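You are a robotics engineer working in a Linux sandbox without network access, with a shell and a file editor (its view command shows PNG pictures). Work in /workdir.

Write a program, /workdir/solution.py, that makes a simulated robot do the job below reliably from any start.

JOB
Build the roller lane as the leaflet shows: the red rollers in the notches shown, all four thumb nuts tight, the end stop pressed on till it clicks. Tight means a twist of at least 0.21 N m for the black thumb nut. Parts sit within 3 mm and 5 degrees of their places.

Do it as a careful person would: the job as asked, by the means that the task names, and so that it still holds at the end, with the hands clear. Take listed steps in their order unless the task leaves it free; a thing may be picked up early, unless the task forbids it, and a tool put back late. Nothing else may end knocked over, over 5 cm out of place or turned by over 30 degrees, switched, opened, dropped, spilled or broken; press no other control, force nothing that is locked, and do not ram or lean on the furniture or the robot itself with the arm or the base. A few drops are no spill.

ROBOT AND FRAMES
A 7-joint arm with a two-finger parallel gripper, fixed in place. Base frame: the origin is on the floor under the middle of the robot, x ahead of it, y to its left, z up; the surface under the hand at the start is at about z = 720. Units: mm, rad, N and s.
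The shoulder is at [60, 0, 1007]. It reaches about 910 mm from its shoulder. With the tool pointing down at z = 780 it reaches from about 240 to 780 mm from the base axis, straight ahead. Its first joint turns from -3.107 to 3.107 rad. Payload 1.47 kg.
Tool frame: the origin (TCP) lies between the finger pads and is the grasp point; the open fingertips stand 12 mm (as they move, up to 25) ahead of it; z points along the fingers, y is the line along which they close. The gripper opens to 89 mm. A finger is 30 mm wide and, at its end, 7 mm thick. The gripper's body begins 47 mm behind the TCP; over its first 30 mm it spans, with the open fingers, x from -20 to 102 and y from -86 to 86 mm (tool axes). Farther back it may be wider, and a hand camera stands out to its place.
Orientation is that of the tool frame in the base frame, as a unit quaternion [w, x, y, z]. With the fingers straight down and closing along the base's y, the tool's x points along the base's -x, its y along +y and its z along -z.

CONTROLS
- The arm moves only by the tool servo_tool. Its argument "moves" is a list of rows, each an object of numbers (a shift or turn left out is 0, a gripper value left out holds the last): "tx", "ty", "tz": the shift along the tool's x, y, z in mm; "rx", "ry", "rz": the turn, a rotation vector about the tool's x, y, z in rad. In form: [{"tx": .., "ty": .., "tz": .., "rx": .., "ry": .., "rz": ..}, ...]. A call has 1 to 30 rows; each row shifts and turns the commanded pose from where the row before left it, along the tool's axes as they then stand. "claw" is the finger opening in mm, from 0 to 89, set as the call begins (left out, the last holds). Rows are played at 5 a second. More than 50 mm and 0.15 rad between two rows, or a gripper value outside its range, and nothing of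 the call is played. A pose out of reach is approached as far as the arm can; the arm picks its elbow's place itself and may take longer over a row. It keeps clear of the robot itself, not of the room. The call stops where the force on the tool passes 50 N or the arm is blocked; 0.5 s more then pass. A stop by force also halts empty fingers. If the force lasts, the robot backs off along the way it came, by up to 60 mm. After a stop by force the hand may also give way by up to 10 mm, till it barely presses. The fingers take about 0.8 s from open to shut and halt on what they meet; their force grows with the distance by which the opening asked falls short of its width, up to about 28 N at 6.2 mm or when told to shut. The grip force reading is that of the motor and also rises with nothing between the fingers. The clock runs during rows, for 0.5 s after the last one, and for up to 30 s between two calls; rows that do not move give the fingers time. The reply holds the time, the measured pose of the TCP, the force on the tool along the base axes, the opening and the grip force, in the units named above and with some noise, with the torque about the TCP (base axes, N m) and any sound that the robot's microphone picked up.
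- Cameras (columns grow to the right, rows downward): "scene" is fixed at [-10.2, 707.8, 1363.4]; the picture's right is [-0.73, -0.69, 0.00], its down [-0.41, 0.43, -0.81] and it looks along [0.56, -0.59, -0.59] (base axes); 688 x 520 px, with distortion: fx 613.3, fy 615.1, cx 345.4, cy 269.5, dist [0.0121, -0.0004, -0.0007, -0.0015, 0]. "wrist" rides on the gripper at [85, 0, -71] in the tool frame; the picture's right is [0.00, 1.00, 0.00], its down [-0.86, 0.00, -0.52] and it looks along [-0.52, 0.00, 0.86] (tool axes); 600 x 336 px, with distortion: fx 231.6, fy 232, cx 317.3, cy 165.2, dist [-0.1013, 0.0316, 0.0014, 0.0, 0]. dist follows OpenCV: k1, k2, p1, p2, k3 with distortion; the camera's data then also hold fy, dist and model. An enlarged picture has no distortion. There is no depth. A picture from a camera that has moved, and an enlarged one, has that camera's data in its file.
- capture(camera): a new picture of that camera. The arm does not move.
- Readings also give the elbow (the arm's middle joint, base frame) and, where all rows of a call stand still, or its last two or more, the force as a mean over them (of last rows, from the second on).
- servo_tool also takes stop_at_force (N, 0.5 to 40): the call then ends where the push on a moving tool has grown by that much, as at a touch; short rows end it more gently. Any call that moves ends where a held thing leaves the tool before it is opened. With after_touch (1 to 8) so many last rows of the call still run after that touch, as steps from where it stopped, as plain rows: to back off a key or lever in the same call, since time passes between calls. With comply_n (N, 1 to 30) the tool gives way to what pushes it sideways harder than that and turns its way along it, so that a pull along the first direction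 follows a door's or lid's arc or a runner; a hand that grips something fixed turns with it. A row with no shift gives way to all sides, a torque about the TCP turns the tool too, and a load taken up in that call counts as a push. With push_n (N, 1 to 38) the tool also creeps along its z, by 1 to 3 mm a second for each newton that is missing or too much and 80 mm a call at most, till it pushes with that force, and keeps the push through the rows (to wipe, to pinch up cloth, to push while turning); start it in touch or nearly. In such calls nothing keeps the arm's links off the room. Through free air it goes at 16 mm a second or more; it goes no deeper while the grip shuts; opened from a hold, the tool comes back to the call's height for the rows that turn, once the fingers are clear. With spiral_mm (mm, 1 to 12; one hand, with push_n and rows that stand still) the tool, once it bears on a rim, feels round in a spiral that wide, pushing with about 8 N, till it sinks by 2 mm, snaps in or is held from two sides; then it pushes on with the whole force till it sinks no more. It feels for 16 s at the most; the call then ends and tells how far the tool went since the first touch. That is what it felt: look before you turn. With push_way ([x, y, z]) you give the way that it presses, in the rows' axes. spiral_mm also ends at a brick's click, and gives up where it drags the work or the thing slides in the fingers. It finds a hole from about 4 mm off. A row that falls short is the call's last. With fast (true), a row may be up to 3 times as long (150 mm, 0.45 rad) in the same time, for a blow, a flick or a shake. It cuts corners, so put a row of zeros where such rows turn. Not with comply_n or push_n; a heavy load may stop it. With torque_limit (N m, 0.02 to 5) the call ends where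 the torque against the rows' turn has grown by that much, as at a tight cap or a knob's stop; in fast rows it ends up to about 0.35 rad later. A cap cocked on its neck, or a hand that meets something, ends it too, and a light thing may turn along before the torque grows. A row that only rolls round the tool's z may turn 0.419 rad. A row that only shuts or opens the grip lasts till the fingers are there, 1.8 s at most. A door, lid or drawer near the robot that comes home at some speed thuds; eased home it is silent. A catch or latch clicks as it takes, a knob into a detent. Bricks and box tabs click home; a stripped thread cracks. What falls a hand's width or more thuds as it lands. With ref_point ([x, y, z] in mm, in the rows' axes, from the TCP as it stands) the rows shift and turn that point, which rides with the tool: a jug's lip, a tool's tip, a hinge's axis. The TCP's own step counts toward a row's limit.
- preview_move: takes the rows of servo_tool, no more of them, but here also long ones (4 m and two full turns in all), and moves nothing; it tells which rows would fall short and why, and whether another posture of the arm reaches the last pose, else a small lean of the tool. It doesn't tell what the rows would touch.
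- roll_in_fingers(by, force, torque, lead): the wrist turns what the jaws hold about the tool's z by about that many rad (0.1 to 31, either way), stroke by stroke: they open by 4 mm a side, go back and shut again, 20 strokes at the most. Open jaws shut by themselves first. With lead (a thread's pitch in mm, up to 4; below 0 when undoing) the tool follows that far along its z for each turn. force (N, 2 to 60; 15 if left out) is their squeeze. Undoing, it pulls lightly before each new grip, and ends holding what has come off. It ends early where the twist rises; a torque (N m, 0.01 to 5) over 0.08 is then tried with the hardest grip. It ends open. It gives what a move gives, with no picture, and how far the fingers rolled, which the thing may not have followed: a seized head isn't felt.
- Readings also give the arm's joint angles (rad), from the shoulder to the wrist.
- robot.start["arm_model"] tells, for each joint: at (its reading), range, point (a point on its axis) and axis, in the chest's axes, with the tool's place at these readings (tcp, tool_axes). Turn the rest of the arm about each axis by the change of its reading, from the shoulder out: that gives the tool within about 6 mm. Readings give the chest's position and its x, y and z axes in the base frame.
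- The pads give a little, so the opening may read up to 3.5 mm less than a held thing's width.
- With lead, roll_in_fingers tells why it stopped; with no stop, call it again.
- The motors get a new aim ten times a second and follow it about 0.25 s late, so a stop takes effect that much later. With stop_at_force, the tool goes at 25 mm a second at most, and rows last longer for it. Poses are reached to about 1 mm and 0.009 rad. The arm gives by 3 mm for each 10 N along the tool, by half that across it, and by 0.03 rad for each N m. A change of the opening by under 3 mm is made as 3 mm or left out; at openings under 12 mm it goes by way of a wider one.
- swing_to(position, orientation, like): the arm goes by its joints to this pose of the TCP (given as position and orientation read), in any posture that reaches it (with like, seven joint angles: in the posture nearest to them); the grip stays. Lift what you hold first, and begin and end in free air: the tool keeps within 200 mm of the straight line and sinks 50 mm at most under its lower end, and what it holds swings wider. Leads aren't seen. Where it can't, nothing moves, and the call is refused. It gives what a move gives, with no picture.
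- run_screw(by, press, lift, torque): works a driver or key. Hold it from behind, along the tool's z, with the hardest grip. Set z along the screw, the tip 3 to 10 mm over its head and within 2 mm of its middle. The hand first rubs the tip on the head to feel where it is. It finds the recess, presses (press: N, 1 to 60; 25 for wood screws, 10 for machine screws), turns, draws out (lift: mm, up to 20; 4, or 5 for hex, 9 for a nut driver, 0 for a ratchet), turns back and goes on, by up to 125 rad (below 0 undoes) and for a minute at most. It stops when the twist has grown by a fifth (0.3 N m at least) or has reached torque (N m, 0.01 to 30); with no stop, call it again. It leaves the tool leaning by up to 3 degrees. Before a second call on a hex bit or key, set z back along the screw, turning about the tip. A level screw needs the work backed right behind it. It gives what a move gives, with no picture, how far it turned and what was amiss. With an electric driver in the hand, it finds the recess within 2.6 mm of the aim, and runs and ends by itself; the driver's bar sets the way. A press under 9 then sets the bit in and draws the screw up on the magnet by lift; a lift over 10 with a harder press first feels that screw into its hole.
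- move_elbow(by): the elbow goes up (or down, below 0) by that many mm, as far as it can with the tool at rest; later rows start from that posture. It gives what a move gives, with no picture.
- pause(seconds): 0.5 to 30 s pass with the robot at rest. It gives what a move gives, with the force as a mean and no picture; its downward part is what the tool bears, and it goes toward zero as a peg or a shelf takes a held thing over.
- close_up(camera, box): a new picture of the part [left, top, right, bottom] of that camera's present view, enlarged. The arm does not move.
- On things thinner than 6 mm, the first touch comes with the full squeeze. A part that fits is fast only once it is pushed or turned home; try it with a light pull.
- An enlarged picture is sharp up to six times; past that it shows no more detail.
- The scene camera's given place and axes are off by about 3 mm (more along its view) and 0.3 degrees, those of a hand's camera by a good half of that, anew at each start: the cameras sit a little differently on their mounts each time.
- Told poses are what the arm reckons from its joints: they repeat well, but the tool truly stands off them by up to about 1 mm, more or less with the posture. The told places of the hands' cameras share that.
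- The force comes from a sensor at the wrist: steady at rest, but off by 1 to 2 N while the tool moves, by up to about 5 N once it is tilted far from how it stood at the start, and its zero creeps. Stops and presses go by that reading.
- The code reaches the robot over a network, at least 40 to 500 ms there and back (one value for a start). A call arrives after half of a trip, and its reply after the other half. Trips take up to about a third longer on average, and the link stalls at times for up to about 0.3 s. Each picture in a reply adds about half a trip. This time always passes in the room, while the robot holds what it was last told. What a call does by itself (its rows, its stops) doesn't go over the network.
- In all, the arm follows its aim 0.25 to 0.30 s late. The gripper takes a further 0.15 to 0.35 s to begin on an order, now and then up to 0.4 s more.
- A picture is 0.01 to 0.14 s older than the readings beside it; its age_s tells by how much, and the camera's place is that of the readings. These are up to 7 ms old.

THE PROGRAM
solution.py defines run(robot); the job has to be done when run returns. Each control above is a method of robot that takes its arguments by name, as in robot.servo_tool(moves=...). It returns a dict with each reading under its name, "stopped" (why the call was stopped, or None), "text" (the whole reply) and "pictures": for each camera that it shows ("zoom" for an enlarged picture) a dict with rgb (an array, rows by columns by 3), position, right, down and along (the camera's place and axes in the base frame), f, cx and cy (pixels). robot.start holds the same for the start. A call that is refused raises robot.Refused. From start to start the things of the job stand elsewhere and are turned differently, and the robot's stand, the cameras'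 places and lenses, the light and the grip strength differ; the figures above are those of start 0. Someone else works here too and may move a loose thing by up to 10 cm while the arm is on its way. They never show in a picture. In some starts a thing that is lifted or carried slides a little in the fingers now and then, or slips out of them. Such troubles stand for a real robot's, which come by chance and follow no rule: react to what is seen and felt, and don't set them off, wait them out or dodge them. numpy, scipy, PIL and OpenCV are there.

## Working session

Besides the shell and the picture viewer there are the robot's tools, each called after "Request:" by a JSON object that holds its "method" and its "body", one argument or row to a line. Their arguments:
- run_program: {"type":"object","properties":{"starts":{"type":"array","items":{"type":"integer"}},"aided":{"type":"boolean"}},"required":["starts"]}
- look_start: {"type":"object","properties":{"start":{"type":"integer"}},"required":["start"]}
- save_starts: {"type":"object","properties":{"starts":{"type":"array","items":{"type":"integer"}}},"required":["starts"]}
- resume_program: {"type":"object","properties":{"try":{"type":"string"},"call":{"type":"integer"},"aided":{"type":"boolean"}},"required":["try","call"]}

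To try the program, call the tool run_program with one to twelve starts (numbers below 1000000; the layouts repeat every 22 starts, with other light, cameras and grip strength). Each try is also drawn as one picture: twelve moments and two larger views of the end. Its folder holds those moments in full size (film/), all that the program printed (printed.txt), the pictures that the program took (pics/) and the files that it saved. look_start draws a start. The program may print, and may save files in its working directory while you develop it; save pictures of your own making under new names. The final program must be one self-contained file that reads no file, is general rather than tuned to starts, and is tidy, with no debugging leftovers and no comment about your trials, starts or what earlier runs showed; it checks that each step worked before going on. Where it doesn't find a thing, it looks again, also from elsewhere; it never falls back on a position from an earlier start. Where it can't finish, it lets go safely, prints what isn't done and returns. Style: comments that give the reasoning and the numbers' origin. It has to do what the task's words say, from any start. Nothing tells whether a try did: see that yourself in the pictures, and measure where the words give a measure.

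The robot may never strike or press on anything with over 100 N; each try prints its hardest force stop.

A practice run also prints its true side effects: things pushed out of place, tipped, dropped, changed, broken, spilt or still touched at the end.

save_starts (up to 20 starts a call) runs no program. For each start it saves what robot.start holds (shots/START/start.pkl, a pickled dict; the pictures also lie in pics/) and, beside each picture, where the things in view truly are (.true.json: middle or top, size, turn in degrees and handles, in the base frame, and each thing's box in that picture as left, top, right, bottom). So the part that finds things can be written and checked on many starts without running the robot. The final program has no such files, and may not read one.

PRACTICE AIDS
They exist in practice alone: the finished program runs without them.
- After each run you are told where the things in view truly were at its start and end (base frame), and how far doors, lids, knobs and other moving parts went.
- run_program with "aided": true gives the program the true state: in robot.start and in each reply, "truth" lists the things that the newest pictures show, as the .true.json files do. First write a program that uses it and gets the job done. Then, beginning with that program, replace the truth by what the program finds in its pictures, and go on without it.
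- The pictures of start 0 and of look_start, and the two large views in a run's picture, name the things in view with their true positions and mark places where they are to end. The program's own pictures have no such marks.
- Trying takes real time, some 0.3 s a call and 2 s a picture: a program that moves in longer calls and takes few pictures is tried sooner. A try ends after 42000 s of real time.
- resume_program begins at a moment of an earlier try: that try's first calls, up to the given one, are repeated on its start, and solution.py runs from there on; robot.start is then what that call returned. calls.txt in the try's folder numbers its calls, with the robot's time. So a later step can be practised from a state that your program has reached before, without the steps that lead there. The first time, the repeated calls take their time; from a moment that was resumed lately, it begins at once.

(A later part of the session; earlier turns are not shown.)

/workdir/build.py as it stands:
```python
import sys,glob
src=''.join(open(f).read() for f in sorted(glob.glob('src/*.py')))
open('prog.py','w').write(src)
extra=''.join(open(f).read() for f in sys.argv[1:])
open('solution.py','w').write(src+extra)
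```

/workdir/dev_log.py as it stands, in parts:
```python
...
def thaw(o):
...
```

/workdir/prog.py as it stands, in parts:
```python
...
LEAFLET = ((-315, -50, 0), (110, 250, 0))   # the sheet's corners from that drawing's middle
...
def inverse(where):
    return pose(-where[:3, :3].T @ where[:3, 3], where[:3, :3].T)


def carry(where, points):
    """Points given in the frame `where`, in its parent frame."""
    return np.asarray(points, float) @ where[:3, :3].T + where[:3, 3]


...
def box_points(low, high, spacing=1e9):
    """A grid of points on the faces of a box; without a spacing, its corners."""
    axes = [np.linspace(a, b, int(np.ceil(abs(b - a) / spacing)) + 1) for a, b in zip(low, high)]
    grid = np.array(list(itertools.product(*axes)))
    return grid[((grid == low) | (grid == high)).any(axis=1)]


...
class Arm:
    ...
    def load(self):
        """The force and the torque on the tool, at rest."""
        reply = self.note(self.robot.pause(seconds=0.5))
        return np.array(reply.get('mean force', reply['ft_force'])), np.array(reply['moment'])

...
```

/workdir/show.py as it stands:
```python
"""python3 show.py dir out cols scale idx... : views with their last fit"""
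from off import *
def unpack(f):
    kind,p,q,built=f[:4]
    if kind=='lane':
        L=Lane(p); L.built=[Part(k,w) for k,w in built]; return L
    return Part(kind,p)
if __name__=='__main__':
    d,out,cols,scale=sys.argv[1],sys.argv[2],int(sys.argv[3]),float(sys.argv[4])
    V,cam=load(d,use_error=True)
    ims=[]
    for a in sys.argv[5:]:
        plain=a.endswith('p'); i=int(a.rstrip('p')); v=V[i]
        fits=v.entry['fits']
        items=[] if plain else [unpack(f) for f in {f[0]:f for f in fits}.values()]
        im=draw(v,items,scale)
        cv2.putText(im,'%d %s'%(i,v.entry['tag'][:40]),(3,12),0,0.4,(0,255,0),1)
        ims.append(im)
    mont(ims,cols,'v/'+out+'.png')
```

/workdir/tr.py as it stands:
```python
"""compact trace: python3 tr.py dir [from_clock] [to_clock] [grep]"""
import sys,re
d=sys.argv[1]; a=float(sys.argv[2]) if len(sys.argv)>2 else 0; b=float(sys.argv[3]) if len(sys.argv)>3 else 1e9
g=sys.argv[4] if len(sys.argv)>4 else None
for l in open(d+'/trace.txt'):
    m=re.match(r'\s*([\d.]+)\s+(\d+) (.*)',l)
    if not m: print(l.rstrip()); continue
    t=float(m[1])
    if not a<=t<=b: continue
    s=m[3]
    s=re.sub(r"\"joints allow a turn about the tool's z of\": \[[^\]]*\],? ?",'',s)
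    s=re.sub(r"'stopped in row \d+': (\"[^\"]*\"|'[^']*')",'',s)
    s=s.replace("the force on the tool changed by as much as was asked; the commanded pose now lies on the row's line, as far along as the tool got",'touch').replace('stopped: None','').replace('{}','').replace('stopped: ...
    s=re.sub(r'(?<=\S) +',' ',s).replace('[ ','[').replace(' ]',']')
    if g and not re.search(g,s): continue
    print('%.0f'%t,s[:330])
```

```bash
cd /workdir && ls *.py; tail -60 solution.py | cut -c1-260; cat runs/017_start0/printed.txt | cut -c1-220 | head -60; python3 tr.py runs/015_start0 1500 100000 | cut -c1-230
```

```text
ba0.py
ba2.py
build.py
crop.py
dev_collect.py
dev_log.py
dev_resume.py
ed.py
exp.py
lib0.py
lib1.py
m2.py
mont.py
off.py
prog.py
resume.py
show.py
showp.py
solution.py
t1.py
t10.py
t11.py
t12.py
t13.py
t14.py
t15.py
t16.py
t2.py
t3.py
t4.py
t5.py
t6.py
t7.py
t8.py
t9.py
tr.py
truth.py
import numpy as np
from scipy.spatial.transform import Rotation
def short(r):
    return ' | '.join(l for l in r['text'].split('\n') if not l.startswith(('chest','elbow','joint','orient','grasp','stops','ft_f','opening','clock')))[:300]
def truth(robot):
    r=robot.close_up(camera='wrist',box=[260,170,350,230])
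    print([{k:v for k,v in t.items() if k!='box'} for t in r['truth'] if 'stop' in t['name'] or 'bed' in t['name']])
def run(robot):
    w,x,y,z=robot.start['orientation']; R=Rotation.from_quat([x,y,z,w]).as_matrix()
    F0=np.array(robot.start['mean force'])
    truth(robot)
    r=robot.servo_tool(moves=[{'tz':2.0}]*25,stop_at_force=4.0); print(short(r))
    F=np.zeros(3)
    for k in range(9):
        d=R.T@(np.r_[0.15*F[:2],0]+np.array([-.38,-.16,-1])*1.5)
        r=robot.servo_tool(moves=[dict(tx=d[0],ty=d[1],tz=d[2]),{},{},{}]); F=np.array(r['mean force'])-F0; print(short(r))
        if F[2]>40: break
    r=robot.servo_tool(moves=[{'tz':-3.0}]*7+[{}]*2); print(short(r))
    truth(robot)
    r=robot.servo_tool(moves=[{'tz':-30.0}]*6+[{}]*2)
[]
position: [575.2, 225.2, 823.8] | moment: [0.01, 0.03, 0.01] | stopped in row 19: the force on the tool changed by as much as was asked; the commanded pose now lies on the row's line, as far along as the tool got
position: [574.6, 224.7, 823.8] | mean force: [0.42, 0.75, 3.64] | moment: [0.03, -0.02, 0.02]
position: [574.3, 224.9, 823.7] | mean force: [0.32, 0.19, 6.64] | moment: [0.01, -0.02, 0.01]
position: [574.7, 224.8, 823.6] | mean force: [-0.43, 0.53, 8.13] | moment: [0.03, -0.02, 0.01]
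position: [574.5, 224.7, 823.6] | mean force: [-0.24, 0.34, 10.87] | moment: [0.05, 0.01, 0.01]
position: [574.7, 224.7, 823.5] | mean force: [-0.46, 0.13, 12.37] | moment: [-0.02, 0.0, 0.01]
position: [574.1, 224.8, 823.5] | mean force: [-0.01, -0.19, 14.98] | moment: [0.02, -0.02, 0.01]
position: [573.6, 224.7, 823.4] | mean force: [0.46, 0.0, 16.14] | moment: [0.03, 0.02, 0.02]
position: [573.6, 224.7, 823.4] | mean force: [0.17, -0.18, 18.74] | moment: [0.0, 0.05, 0.01]
position: [574.1, 225.1, 822.6] | mean force: [1.26, 0.59, 18.7] | moment: [-0.06, 0.05, 0.0] | heard: snap
position: [569.4, 223.0, 831.3] | mean force: [0.07, -0.3, 1.25] | moment: [0.05, 0.05, 0.0]
[]
1509  settle calls 3 miss [0.13 -0.28 0.44] [-0.2 1. -1.4]
1509  lower [643.27 235.28 809.36] call 629
1509   . feel{ 4.0} pos [643.3, 235.4, 810.1] F [0.2, 0.3, 0.9] M [0.01, 0.07, -0.02] op 27.6 row 11: touch {'stops so far': '1, the hardest at 50 N', }
1512   -> True
1516  tighten [205. -71. 52.25] call 633
1522   settle calls 1 miss [0.15 0.23 -0.21] [2.6 -3.6 3.4]
1522   . feel{ 5.0} pos [645.1, 225.7, 813.0] F [-0.2, 0.2, 1.2] M [-0.03, -0.02, 0.0] op 41.6 {'stops so far': '1, the hardest at 50 N'}
1524   . roll_in_fingers {'by': 31.0, 'lead': 1.0, 'torque': 0.3} pos [645.7, 225.0, 810.4] F [0.2, 0.0, 1.1] M [-0.01, 0.04, -0.01] op 42.0 {'mean force': [0.18, -0.03, 0.97], 'stops so far': '1, the hardest at 50 N', 'fingers ro
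1589   . roll_in_fingers {'by': 31.0, 'lead': 1.0, 'torque': 0.3} pos [644.3, 224.8, 806.9] F [0.3, 0.0, 0.7] M [-0.01, 0.06, -0.01] op 42.0 {'mean force': [0.13, -0.22, 1.02], 'stops so far': '1, the hardest at 50 N', 'fingers ro
1652   . roll_in_fingers {'by': 31.0, 'lead': 1.0, 'torque': 0.3} pos [644.8, 225.1, 806.7] F [-0.3, -0.3, 1.2] M [0.05, -0.04, 0.01] op 42.4 stopped: it turns too hard, or the strokes slip, at about 0.29 N m {'mean force': [-0.16
1678   . roll_in_fingers {'by': 31.0, 'lead': 1.0, 'torque': 0.3} pos [644.7, 225.0, 806.7] F [0.2, 0.1, 1.1] M [-0.03, 0.04, 0.0] op 41.2 stopped: the twist at the wrist rose to the torque asked for {'mean force': [0.29, 0.09, 1.
1690   . roll_in_fingers {'by': 1.0, 'lead': 1.0, 'torque': 0.3} pos [644.6, 224.9, 806.6] F [-0.2, -0.3, 1.4] M [0.05, -0.01, 0.0] op 41.2 stopped: the twist at the wrist rose to the torque asked for {'mean force': [-0.18, -0.18,
1712  confirm nut [205. -71. 52.25] call 642
1712   measure_lane call 642
1722    fit measure_lane lane views [54, 55, 56, 57] q 0.85 [0.78 0.79 0.88 0.94] moved [-0.57 -0.3 -0.] [-0. -0. -0.3]
1722    fit measure_lane lane views [54, 55, 56, 57] q 1.00 [1. 1. 1. 1.] moved [-0.67 -0.25 -0.] [0. -0. -0.4]
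1730   fit seen_on_seat nut views [58, 59] q 0.96 [0.95 0.97] moved [0.49 -0.44 0.29] [2.1 2.4 0.]
1730 install stop [205. 0. 32.] call 654
1730  inspect stop [393.41 -53.14 25.85] tilt 0.02 q 1.00 call 654
1736   fit inspect stop views [60, 61] q 0.92 [0.94 0.91] moved [-0.66 0.32 2.36] [-0.8 -20.9 -8.7]
1736   right_way_up stop [392.79 -52.81 28.22] tilt 0.01 q 0.92 call 658
1739    [-0. -0. 1.]
1739  pick stop [392.79 -52.81 28.22] tilt 0.01 q 0.92 call 660
1741   fit pick stop views [60, 61, 63] q 0.92 [0.91 0.87 1.] moved [0. -0.07 -0.29] [1.6 1.9 6.7]
1742   . feel{ 5.0} pos [627.4, 412.2, 795.4] F [0.0, -0.1, 1.2] M [0.02, 0.01, 0.0] op 41.2 {'stops so far': '1, the hardest at 50 N'}
1750   held [-1.01 0. 35.8] x [-0. -1. 0.] z [0.01 -0. -1.] open 24.0 lean [0.01 -0. 0.] joints [0.65 0.99 -0.05 0.9 0.05 1.24 0.61] model roll 0.63
1753  measure_hold call 668
1753   fit measure_hold stop views [64] q 1.00 [1.] moved [0.06 0.03 0.49] [1.8 13.3 2.8]
1753   held [-1.04 -0.06 35.31] x [-0. -1. 0.01] z [0.01 -0.01 -1.] open 24.0 lean [0. -0. 0.] joints [0.53 0.45 -0.13 1.82 0.07 0.87 0.37] model roll 0.42
1753  fit check_lane lane views [65] q 0.75 [0.75] moved [1.31 -0.18 0.] [0. -0. -1.4]
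1753  measure_lane call 670
1765   fit measure_lane lane views [66, 67, 68, 69] q 0.88 [0.88 0.83 0.9 0.91] moved [0.16 0.05 0.] [-0. -0. -0.2]
1765   fit measure_lane lane views [66, 67, 68, 69] q 1.00 [1. 1. 1. 1.] moved [0.13 -0.03 -0.] [0. -0. -0.3]
1773  settle calls 2 miss [-0.06 0.06 0.05] [-1.9 -0.8 -0.2]
1773  lower [575.06 224.34 799.05] call 681
1773   . feel{ 4.0} pos [574.9, 224.8, 802.8] F [0.3, 0.0, 1.4] M [0.03, 0.07, 0.0] op 24.0 row 16: touch {'stops so far': '1, the hardest at 50 N', }
1777   -> True
1781  press [205. 0. 32.] call 685
1785   . feel{ 40.0} pos [578.6, 225.3, 823.8] F [-0.6, -1.0, 4.7] M [-0.01, -0.01, 0.0] op 0.0 row 28: touch {'stops so far': '1, the hardest at 50 N', }
1791   . pause {'seconds': 0.5} pos [578.5, 225.4, 823.7] F [-0.5, -1.1, 4.7] M [0.02, -0.01, 0.01] op 0.0 {'mean force': [-0.62, -1.0, 4.49], 'stops so far': '1, the hardest at 50 N'}
1794  confirm stop [205. 0. 32.] call 689
1794   measure_lane call 689
1805    fit measure_lane lane views [70, 71, 72, 73] q 0.87 [0.85 0.89 0.94 0.81] moved [0.01 0.02 0.] [0. -0. -0.3]
1805    fit measure_lane lane views [70, 71, 72, 73] q 1.00 [1. 1. 1. 0.98] moved [-0.1 -0. 0.] [0. 0. -0.4]
1813   fit seen_on_seat stop views [74, 75] q 0.90 [0.95 0.85] moved [0.98 0.01 3.28] [-1.6 -2.2 0.5]
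1813   !! SETBACK it does not sit in its place
1813 recover call 701
1815  straighten call 702
1820  survey call 705
1839   loose stop [206. -1. 36.] 0.83
1839 install stop [205. 0. 32.] call 719
1849  fit seen_on_seat stop views [82, 83] q 0.91 [1. 0.84] moved [0.84 -0.38 3.41] [-1.5 -1.7 -1.4]
1849  press [205. 0. 32.] call 723
1853   . feel{ 40.0} pos [578.3, 225.8, 823.9] F [0.3, -0.8, 4.3] M [0.06, 0.09, 0.0] op 0.0 row 28: touch {'stops so far': '1, the hardest at 50 N', }
1860   . pause {'seconds': 0.5} pos [577.8, 225.5, 823.9] F [0.2, -0.2, 3.8] M [0.09, 0.03, 0.0] op 0.0 {'mean force': [0.29, -0.28, 3.72], 'stops so far': '1, the hardest at 50 N'}
1862  confirm stop [205. 0. 32.] call 727
1862   measure_lane call 727
1874    fit measure_lane lane views [84, 85, 86, 87] q 0.85 [0.82 0.82 0.93 0.86] moved [1.04 0.07 0.] [-0. -0. 0.3]
1874    fit measure_lane lane views [84, 85, 86, 87] q 1.00 [1. 1. 1. 1.] moved [0.8 0.05 -0.] [-0. 0. 0.1]
1881   fit seen_on_seat stop views [88, 89] q 0.93 [0.97 0.9] moved [-0.08 -0.27 3.2] [-0.7 -1.7 4.2]
1881   !! SETBACK it does not sit in its place
1881 recover call 739
1882  straighten call 740
1887  survey call 743
1907   loose stop [205. -0. 36.] 0.90
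1907 install stop [205. 0. 32.] call 757
1917  fit seen_on_seat stop views [96, 97] q 0.94 [1. 0.89] moved [0.04 -0.08 3.35] [-1.5 -4. -2.3]
1917  press [205. 0. 32.] call 761
1920   . feel{ 40.0} pos [578.7, 226.7, 823.9] F [-0.2, -0.9, 4.9] M [0.0, 0.02, 0.0] op 0.0 row 28: touch {'stops so far': '1, the hardest at 50 N', }
1927   . pause {'seconds': 0.5} pos [578.6, 226.6, 823.9] F [-0.2, -0.8, 4.7] M [-0.01, 0.02, 0.0] op 0.0 {'mean force': [-0.05, -0.91, 4.73], 'stops so far': '1, the hardest at 50 N'}
1930  confirm stop [205. 0. 32.] call 765
1930   measure_lane call 765
1941    fit measure_lane lane views [98, 99, 100, 101] q 0.87 [0.86 0.84 0.92 0.86] moved [0.31 -0.14 0.] [-0. -0. 0.3]
1941    fit measure_lane lane views [98, 99, 100, 101] q 1.00 [1. 1. 1. 1.] moved [0.12 -0.13 -0.] [-0. 0. 0.1]
1948   fit seen_on_seat stop views [102, 103] q 0.91 [0.98 0.86] moved [0.05 -0.44 3.17] [-1.3 -2.3 -0.1]
1948   !! SETBACK it does not sit in its place
1948 recover call 777
1950  straighten call 778
1954  survey call 781
1974   loose stop [205. -1. 36.] 0.86
1974 install stop [205. 0. 32.] call 795
1984  fit seen_on_seat stop views [110, 111] q 0.94 [1. 0.89] moved [0.11 -0.35 3.51] [-1. -1.8 -4.5]
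1984  press [205. 0. 32.] call 799
1988   . feel{ 40.0} pos [578.6, 227.2, 823.7] F [-0.6, -0.8, 5.2] M [0.03, -0.01, 0.0] op 0.0 row 28: touch {'stops so far': '1, the hardest at 50 N', }
1994   . pause {'seconds': 0.5} pos [578.2, 226.9, 823.7] F [-0.4, 0.0, 4.0] M [0.03, -0.02, 0.0] op 0.0 {'mean force': [-0.29, 0.1, 4.04], 'stops so far': '1, the hardest at 50 N'}
1997  confirm stop [205. 0. 32.] call 803
1997   measure_lane call 803
2008    fit measure_lane lane views [112, 113, 114, 115] q 0.89 [0.87 0.87 0.93 0.91] moved [0.16 -0.03 0.] [-0. -0. -0.5]
2008    fit measure_lane lane views [112, 113, 114, 115] q 1.00 [1. 1. 1. 1.] moved [0.03 -0.03 -0.] [-0. 0. -0.6]
2015   fit seen_on_seat stop views [116, 117] q 0.96 [0.97 0.95] moved [0.09 -0.37 3.05] [-1.5 -1.6 3.4]
2015   !! SETBACK it does not sit in its place
2017 straighten call 816
2022 end
```

```bash
cd /workdir && cat t16.py; cat tr.py; ls runs/015_start0 runs/015_start0/film; python3 t16.py runs/015_start0 2>&1 | tail -30
```

```text
from show import *
import sys
d=sys.argv[1]
V,cam=load(d,use_error=True)
done=set()
for i,v in enumerate(V):
    if v.entry['tag'].startswith('stud_views') and i not in done and any(f[0]=='lane' for f in v.entry['fits']):
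        vs=V[i:i+4]; done|=set(range(i,i+4))
        lane=unpack([f for f in v.entry['fits'] if f[0]=='lane'][-1]); out=[]
        for p in lane.parts():
            q=carry(inverse(lane.pose),p.middle)
            if p.kind in ROLLERS and abs(q[0])>160 or p.kind=='guide':
                s=fit(vs,p,(3,1,.3,1e-4,.002,.005),(4,3,2,1)); out.append('%s %s %.2f'%(p.kind[0],carry(inverse(lane.pose),s.middle)[:2].round(1),s.quality))
        print(i,int(v.entry['clock']),lane.middle[:2],'%.1f'%(1000*heading(lane.pose[:,0])-1570.8),*out)
"""compact trace: python3 tr.py dir [from_clock] [to_clock] [grep]"""
import sys,re
d=sys.argv[1]; a=float(sys.argv[2]) if len(sys.argv)>2 else 0; b=float(sys.argv[3]) if len(sys.argv)>3 else 1e9
g=sys.argv[4] if len(sys.argv)>4 else None
for l in open(d+'/trace.txt'):
    m=re.match(r'\s*([\d.]+)\s+(\d+) (.*)',l)
    if not m: print(l.rstrip()); continue
    t=float(m[1])
    if not a<=t<=b: continue
    s=m[3]
    s=re.sub(r"\"joints allow a turn about the tool's z of\": \[[^\]]*\],? ?",'',s)
    s=re.sub(r"'stopped in row \d+': (\"[^\"]*\"|'[^']*')",'',s)
    s=s.replace("the force on the tool changed by as much as was asked; the commanded pose now lies on the row's line, as far along as the tool got",'touch').replace('stopped: None','').replace('{}','').replace('stopped: stopped in','').replace("servo_tool {'stop_at_force':",'feel{')
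    s=re.sub(r'(?<=\S) +',' ',s).replace('[ ','[').replace(' ]',']')
    if g and not re.search(g,s): continue
    print('%.0f'%t,s[:330])
runs/015_start0:
calls.txt
film
film.png
joints.txt
pics
printed.txt
solution.py
states.pkl
trace.txt
views.pkl

runs/015_start0/film:
00_0s.png
01_50s.png
02_105s.png
03_176s.png
04_276s.png
05_426s.png
06_591s.png
07_809s.png
08_1046s.png
09_1326s.png
10_1678s.png
11_2022s.png
6 921 [574.43  19.38] 1.2 w [171.8  -1.2] 0.74 w [-170.4   -1.1] 0.64 g [  0.8 -71.2] 0.97 g [ 0.7 70.9] 0.70
18 1152 [573.78  19.44] -2.6 w [171.8  -1.3] 0.64 w [-170.5   -1.6] 0.68 g [  0.9 -71.2] 0.97 g [ 2.3 70.8] 0.66
38 1439 [573.42  20.44] -2.2 w [171.7  -2.2] 0.70 w [-170.6   -1.6] 0.68 g [  1.  -71.2] 0.67 g [-1.8 70.9] 0.61
49 1489 [573.4   20.46] -2.3 w [171.6  -2.1] 0.67 w [-170.5   -1.3] 0.70 g [  1.  -71.4] 0.66 g [-2.  71.1] 0.69
54 1714 [573.65  19.79] -2.7 w [171.8  -3.3] 0.71 w [-170.4   -2.6] 0.66 g [  2.3 -71.3] 0.72 g [ 2.2 71. ] 0.70
66 1757 [573.68  19.92] -3.0 w [171.7  -2.5] 0.66 w [-170.5   -1.9] 0.61 g [  0.7 -71.6] 0.50 g [ 1.2 71.1] 0.51
70 1796 [573.68  19.82] -3.4 w [171.8  -2.5] 0.76 w [-170.3   -1.5] 0.63 g [  2.4 -71.2] 0.70 g [ 2.5 70.7] 0.72
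84 1864 [573.63  20.61] -3.3 w [171.6  -2.3] 0.67 w [-170.6   -1.7] 0.73 g [ -2.1 -71.3] 0.70 g [-2.  70.9] 0.64
98 1931 [573.76  20.74] -3.2 w [171.6  -1.5] 0.68 w [-170.5   -2. ] 0.75 g [ -0.3 -71.3] 0.48 g [-1.9 70.9] 0.68
112 1998 [573.79  20.77] -3.8 w [171.6  -1.6] 0.61 w [-170.6   -3. ] 0.71 g [ -2.4 -71.3] 0.65 g [-2.  70.9] 0.70
```

```bash
cd /workdir && grep -E "install|survey|calibrate|read_leaflet| end" runs/012_start0/trace.txt | cut -c1-90; echo; grep -E "install|tighten|confirm|press" runs/015_start0/trace.txt | cut -c1-90 | head -20; ls -la --time-style=full-iso runs/012_start0/ runs/012_start1 runs/011_start0 | grep -E "trace|solution|runs"; ls -la --time-style=full-iso runs/009_start*/trace.txt runs/009_start0/solution.py
```

```text
  22.4    19 read_leaflet  call 16
  26.6    23 calibrate call 18
  45.2    38  fit calibrate arrow views [8, 9, 10, 11, 12] q 1.00 [1. 1. 1. 1. 1.] moved [
  56.2    47  fit calibrate lane views [8, 9, 10, 11, 12, 13, 14, 15, 16] q 0.97 [1.   1. 
  56.2    47 survey  call 36
  56.2    53 install rail [  0. -71.  14.] call 36
 125.6   135 install rail [ 0. 71. 14.] call 80
 181.8   205 install red [133.    0.   19.3] call 122
 216.4   249 install red [19.   0.  19.3] call 146
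 252.5   291 install white [171.    0.   19.3] call 170
 290.7   345 install white [95.   0.  19.3] call 194
 328.6   398 install white [57.   0.  19.3] call 218
 367.1   453 install white [-19.    0.   19.3] call 242
 410.8   512 install white [-57.    0.   19.3] call 266
 449.9   567 install white [-95.    0.   19.3] call 290
 490.3   624 install white [-133.     0.    19.3] call 314
 527.1   680 install white [-171.     0.    19.3] call 338
 571.9   738 install guide [  0. -71.  36.] call 362
 644.7   830 install guide [ 0. 71. 36.] call 408
 699.0   892 install nut [205.  71.  52.] call 442
 971.7  1580 install nut [-205.   71.   52.] call 511
1274.2  2329 install nut [-205.  -71.   52.] call 603
1398.7  2547  survey call 677
1418.0  2566 install nut [-205.  -71.   52.] call 691
1550.1  2798  survey call 767
1569.4  2818 install nut [-205.  -71.   52.] call 781
1718.0  3053  survey call 867
1737.4  3074 install nut [-205.  -71.   52.] call 881
1853.4  3285 end

 700.4   613 install nut [205.    71.    52.25] call 443
 739.7   660  tighten [205.    71.    52.25] call 467
 918.1  1122  confirm nut [205.    71.    52.25] call 475
 939.1  1138 install nut [-205.     71.     52.25] call 487
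 974.5  1193  tighten [-205.     71.     52.25] call 509
1148.7  1581  confirm nut [-205.     71.     52.25] call 518
1167.0  1592 install nut [-205.    -71.     52.25] call 530
1210.9  1629 install nut [-205.    -71.     52.25] call 557
1256.7  1686  tighten [-205.    -71.     52.25] call 582
1436.4  2138  confirm nut [-205.    -71.     52.25] call 590
1457.1  2154 install nut [205.   -71.    52.25] call 602
1515.7  2217  tighten [205.   -71.    52.25] call 633
1712.1  2753  confirm nut [205.   -71.    52.25] call 642
1729.9  2765 install stop [205.   0.  32.] call 654
1781.0  2822  press [205.   0.  32.] call 685
1794.1  2842  confirm stop [205.   0.  32.] call 689
1839.4  2885 install stop [205.   0.  32.] call 719
1849.3  2892  press [205.   0.  32.] call 723
1862.3  2914  confirm stop [205.   0.  32.] call 727
1906.6  2956 install stop [205.   0.  32.] call 757
runs/011_start0:
-rw-r--r--  1 agent agent   85940 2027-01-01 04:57:11.964950889 +0000 solution.py
-rw-r--r--  1 agent agent   11635 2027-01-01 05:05:08.360485853 +0000 trace.txt
runs/012_start0/:
-rw-r--r--  1 agent agent    85942 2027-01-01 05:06:20.105936949 +0000 solution.py
-rw-r--r--  1 agent agent    82761 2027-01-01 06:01:05.604054759 +0000 trace.txt
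runs/012_start1:
-rw-r--r--  1 agent agent   85942 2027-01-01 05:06:19.750837135 +0000 solution.py
-rw-r--r--  1 agent agent    1207 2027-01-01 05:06:57.232555944 +0000 trace.txt
-rw-r--r-- 1 agent agent 32738 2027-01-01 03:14:56.107820025 +0000 runs/009_start0/solution.pyls: cannot access 'runs/009_start*/trace.txt': No such file or directory
```

```bash
cd /workdir && python3 build.py dev_log.py && cat > t17.py <<'E'
from solution import *
import solution as S
st=pickle.load(open('runs/015_start0/states.pkl','rb')); print(sorted(st))
b=thaw(st[654])
L=inverse(b.lane.pose)@b.leaflet
print(carry(L,box_points(*np.array(LEAFLET))), L[:3,2])
print(b.arm.wrist_back,b.arm.wrist_aside, inverse(b.lane.pose)@b.mat.pose)
for p in b.lane.built: print(p.kind,p.middle)
E
python3 t17.py; grep -c heard runs/012_start0/trace.txt runs/015_start0/trace.txt; grep roll_in runs/015_start0/joints.txt | cut -c1-170 | head -8; ls -la --time-style=full-iso runs/009_start*/solution.py runs/009_start*/printed.txt | awk '{print $7,$9}'
```

```text
[443, 487, 530, 539, 557, 602, 654, 701, 719, 739, 757, 777, 795]
[[ 505.27 -132.36  -14.3 ]
 [ 505.71 -282.36  245.51]
 [  80.27 -133.6   -14.3 ]
 [  80.71 -283.6   245.51]] [-0.    0.87  0.5 ]
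246.75508467186523 75.96168895292224 [[ 1.   -0.   -0.   -0.38]
 [ 0.    1.   -0.   80.99]
 [ 0.    0.    1.   -6.  ]
 [ 0.    0.    0.    1.  ]]
rail [ -0.99 -71.98  13.66]
rail [ 0.29 70.15 13.34]
red [133.21  -0.83  19.56]
red [18.41 -0.66 19.54]
white [170.76  -0.71  19.56]
white [94.57 -1.2  19.59]
white [56.36 -0.54 19.6 ]
white [-19.75  -0.77  19.49]
white [-57.07  -1.05  19.67]
white [-94.88  -0.19  19.65]
white [-133.03   -0.45   19.31]
white [-170.62   -0.71   19.89]
guide [  0.59 -71.19  35.72]
guide [ 0.49 70.9  35.86]
nut [205.57  70.76  52.41]
nut [-204.7    70.36   52.89]
nut [-205.53  -71.54   52.67]
nut [205.49 -71.44  52.54]
runs/012_start0/trace.txt:0
runs/015_start0/trace.txt:0
471 808.6 roll_in_fingers [502.4, 224.3, 809.9] [-0.001, -0.117, 0.993, 0.009] j [1.175, 0.419, -0.738, 2.117, 0.438, 0.75, 3.061] elbow [152.0, 129.0, 1259.1]
472 870.7 roll_in_fingers [502.5, 224.6, 806.4] [0.005, -0.113, 0.994, 0.0] j [1.22, 0.443, -0.778, 2.119, 0.457, 0.742, 3.063] elbow [148.9, 136.9, 1256.0]
473 904.5 roll_in_fingers [502.8, 224.7, 805.7] [-0.003, 1.0, -0.016, 0.002] j [0.667, 0.328, -0.202, 2.135, 0.106, 0.682, 0.424] elbow [179.0, 80.2, 1268.3]
474 916.5 roll_in_fingers [503.0, 224.7, 805.7] [-0.002, 1.0, -0.026, 0.003] j [0.665, 0.328, -0.201, 2.135, 0.103, 0.681, 0.449] elbow [179.0, 80.2, 1268.3]
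514 1046.3 roll_in_fingers [502.4, -185.0, 807.3] [0.001, 0.35, 0.937, -0.003] j [0.55, 0.48, -0.974, 2.169, 0.571, 0.771, 3.058] elbow [220.1, 47.0, 1253.2]
515 1109.3 roll_in_fingers [502.1, -185.2, 804.0] [-0.002, 0.349, 0.937, -0.004] j [0.534, 0.485, -0.958, 2.168, 0.569, 0.766, 3.06] elbow [222.0, 46.0, 1252.0]
516 1134.4 roll_in_fingers [501.8, -184.9, 802.9] [-0.003, -0.192, 0.981, -0.003] j [0.321, 0.379, -0.726, 2.187, 0.375, 0.702, 2.094] elbow [209.2, 13.1, 1264.9]
517 1147.0 roll_in_fingers [501.8, -184.9, 802.6] [-0.004, -0.166, 0.986, -0.002] j [0.326, 0.384, -0.733, 2.185, 0.382, 0.705, 2.142] elbow [209.0, 14.1, 1264.0]
03:15:50.273425613 runs/009_start0/printed.txt
03:14:56.107820025 runs/009_start0/solution.py
03:15:33.709424915 runs/009_start1/printed.txt
03:14:38.529400932 runs/009_start1/solution.py
03:15:14.193424092 runs/009_start10/printed.txt
03:14:21.988484851 runs/009_start10/solution.py
03:15:36.233425021 runs/009_start11/printed.txt
03:14:38.400399169 runs/009_start11/solution.py
03:15:20.317424350 runs/009_start2/printed.txt
03:14:22.023936096 runs/009_start2/solution.py
03:15:16.685424197 runs/009_start3/printed.txt
03:14:21.648278117 runs/009_start3/solution.py
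03:15:58.277425951 runs/009_start4/printed.txt
03:14:58.750747465 runs/009_start4/solution.py
03:16:00.037426025 runs/009_start5/printed.txt
03:14:59.010074761 runs/009_start5/solution.py
03:15:33.385424901 runs/009_start6/printed.txt
03:14:36.089530236 runs/009_start6/solution.py
03:15:13.813424076 runs/009_start7/printed.txt
03:14:21.408545536 runs/009_start7/solution.py
03:15:49.577425584 runs/009_start8/printed.txt
03:14:58.658649639 runs/009_start8/solution.py
03:15:35.005424969 runs/009_start9/printed.txt
03:14:38.401014660 runs/009_start9/solution.py
```

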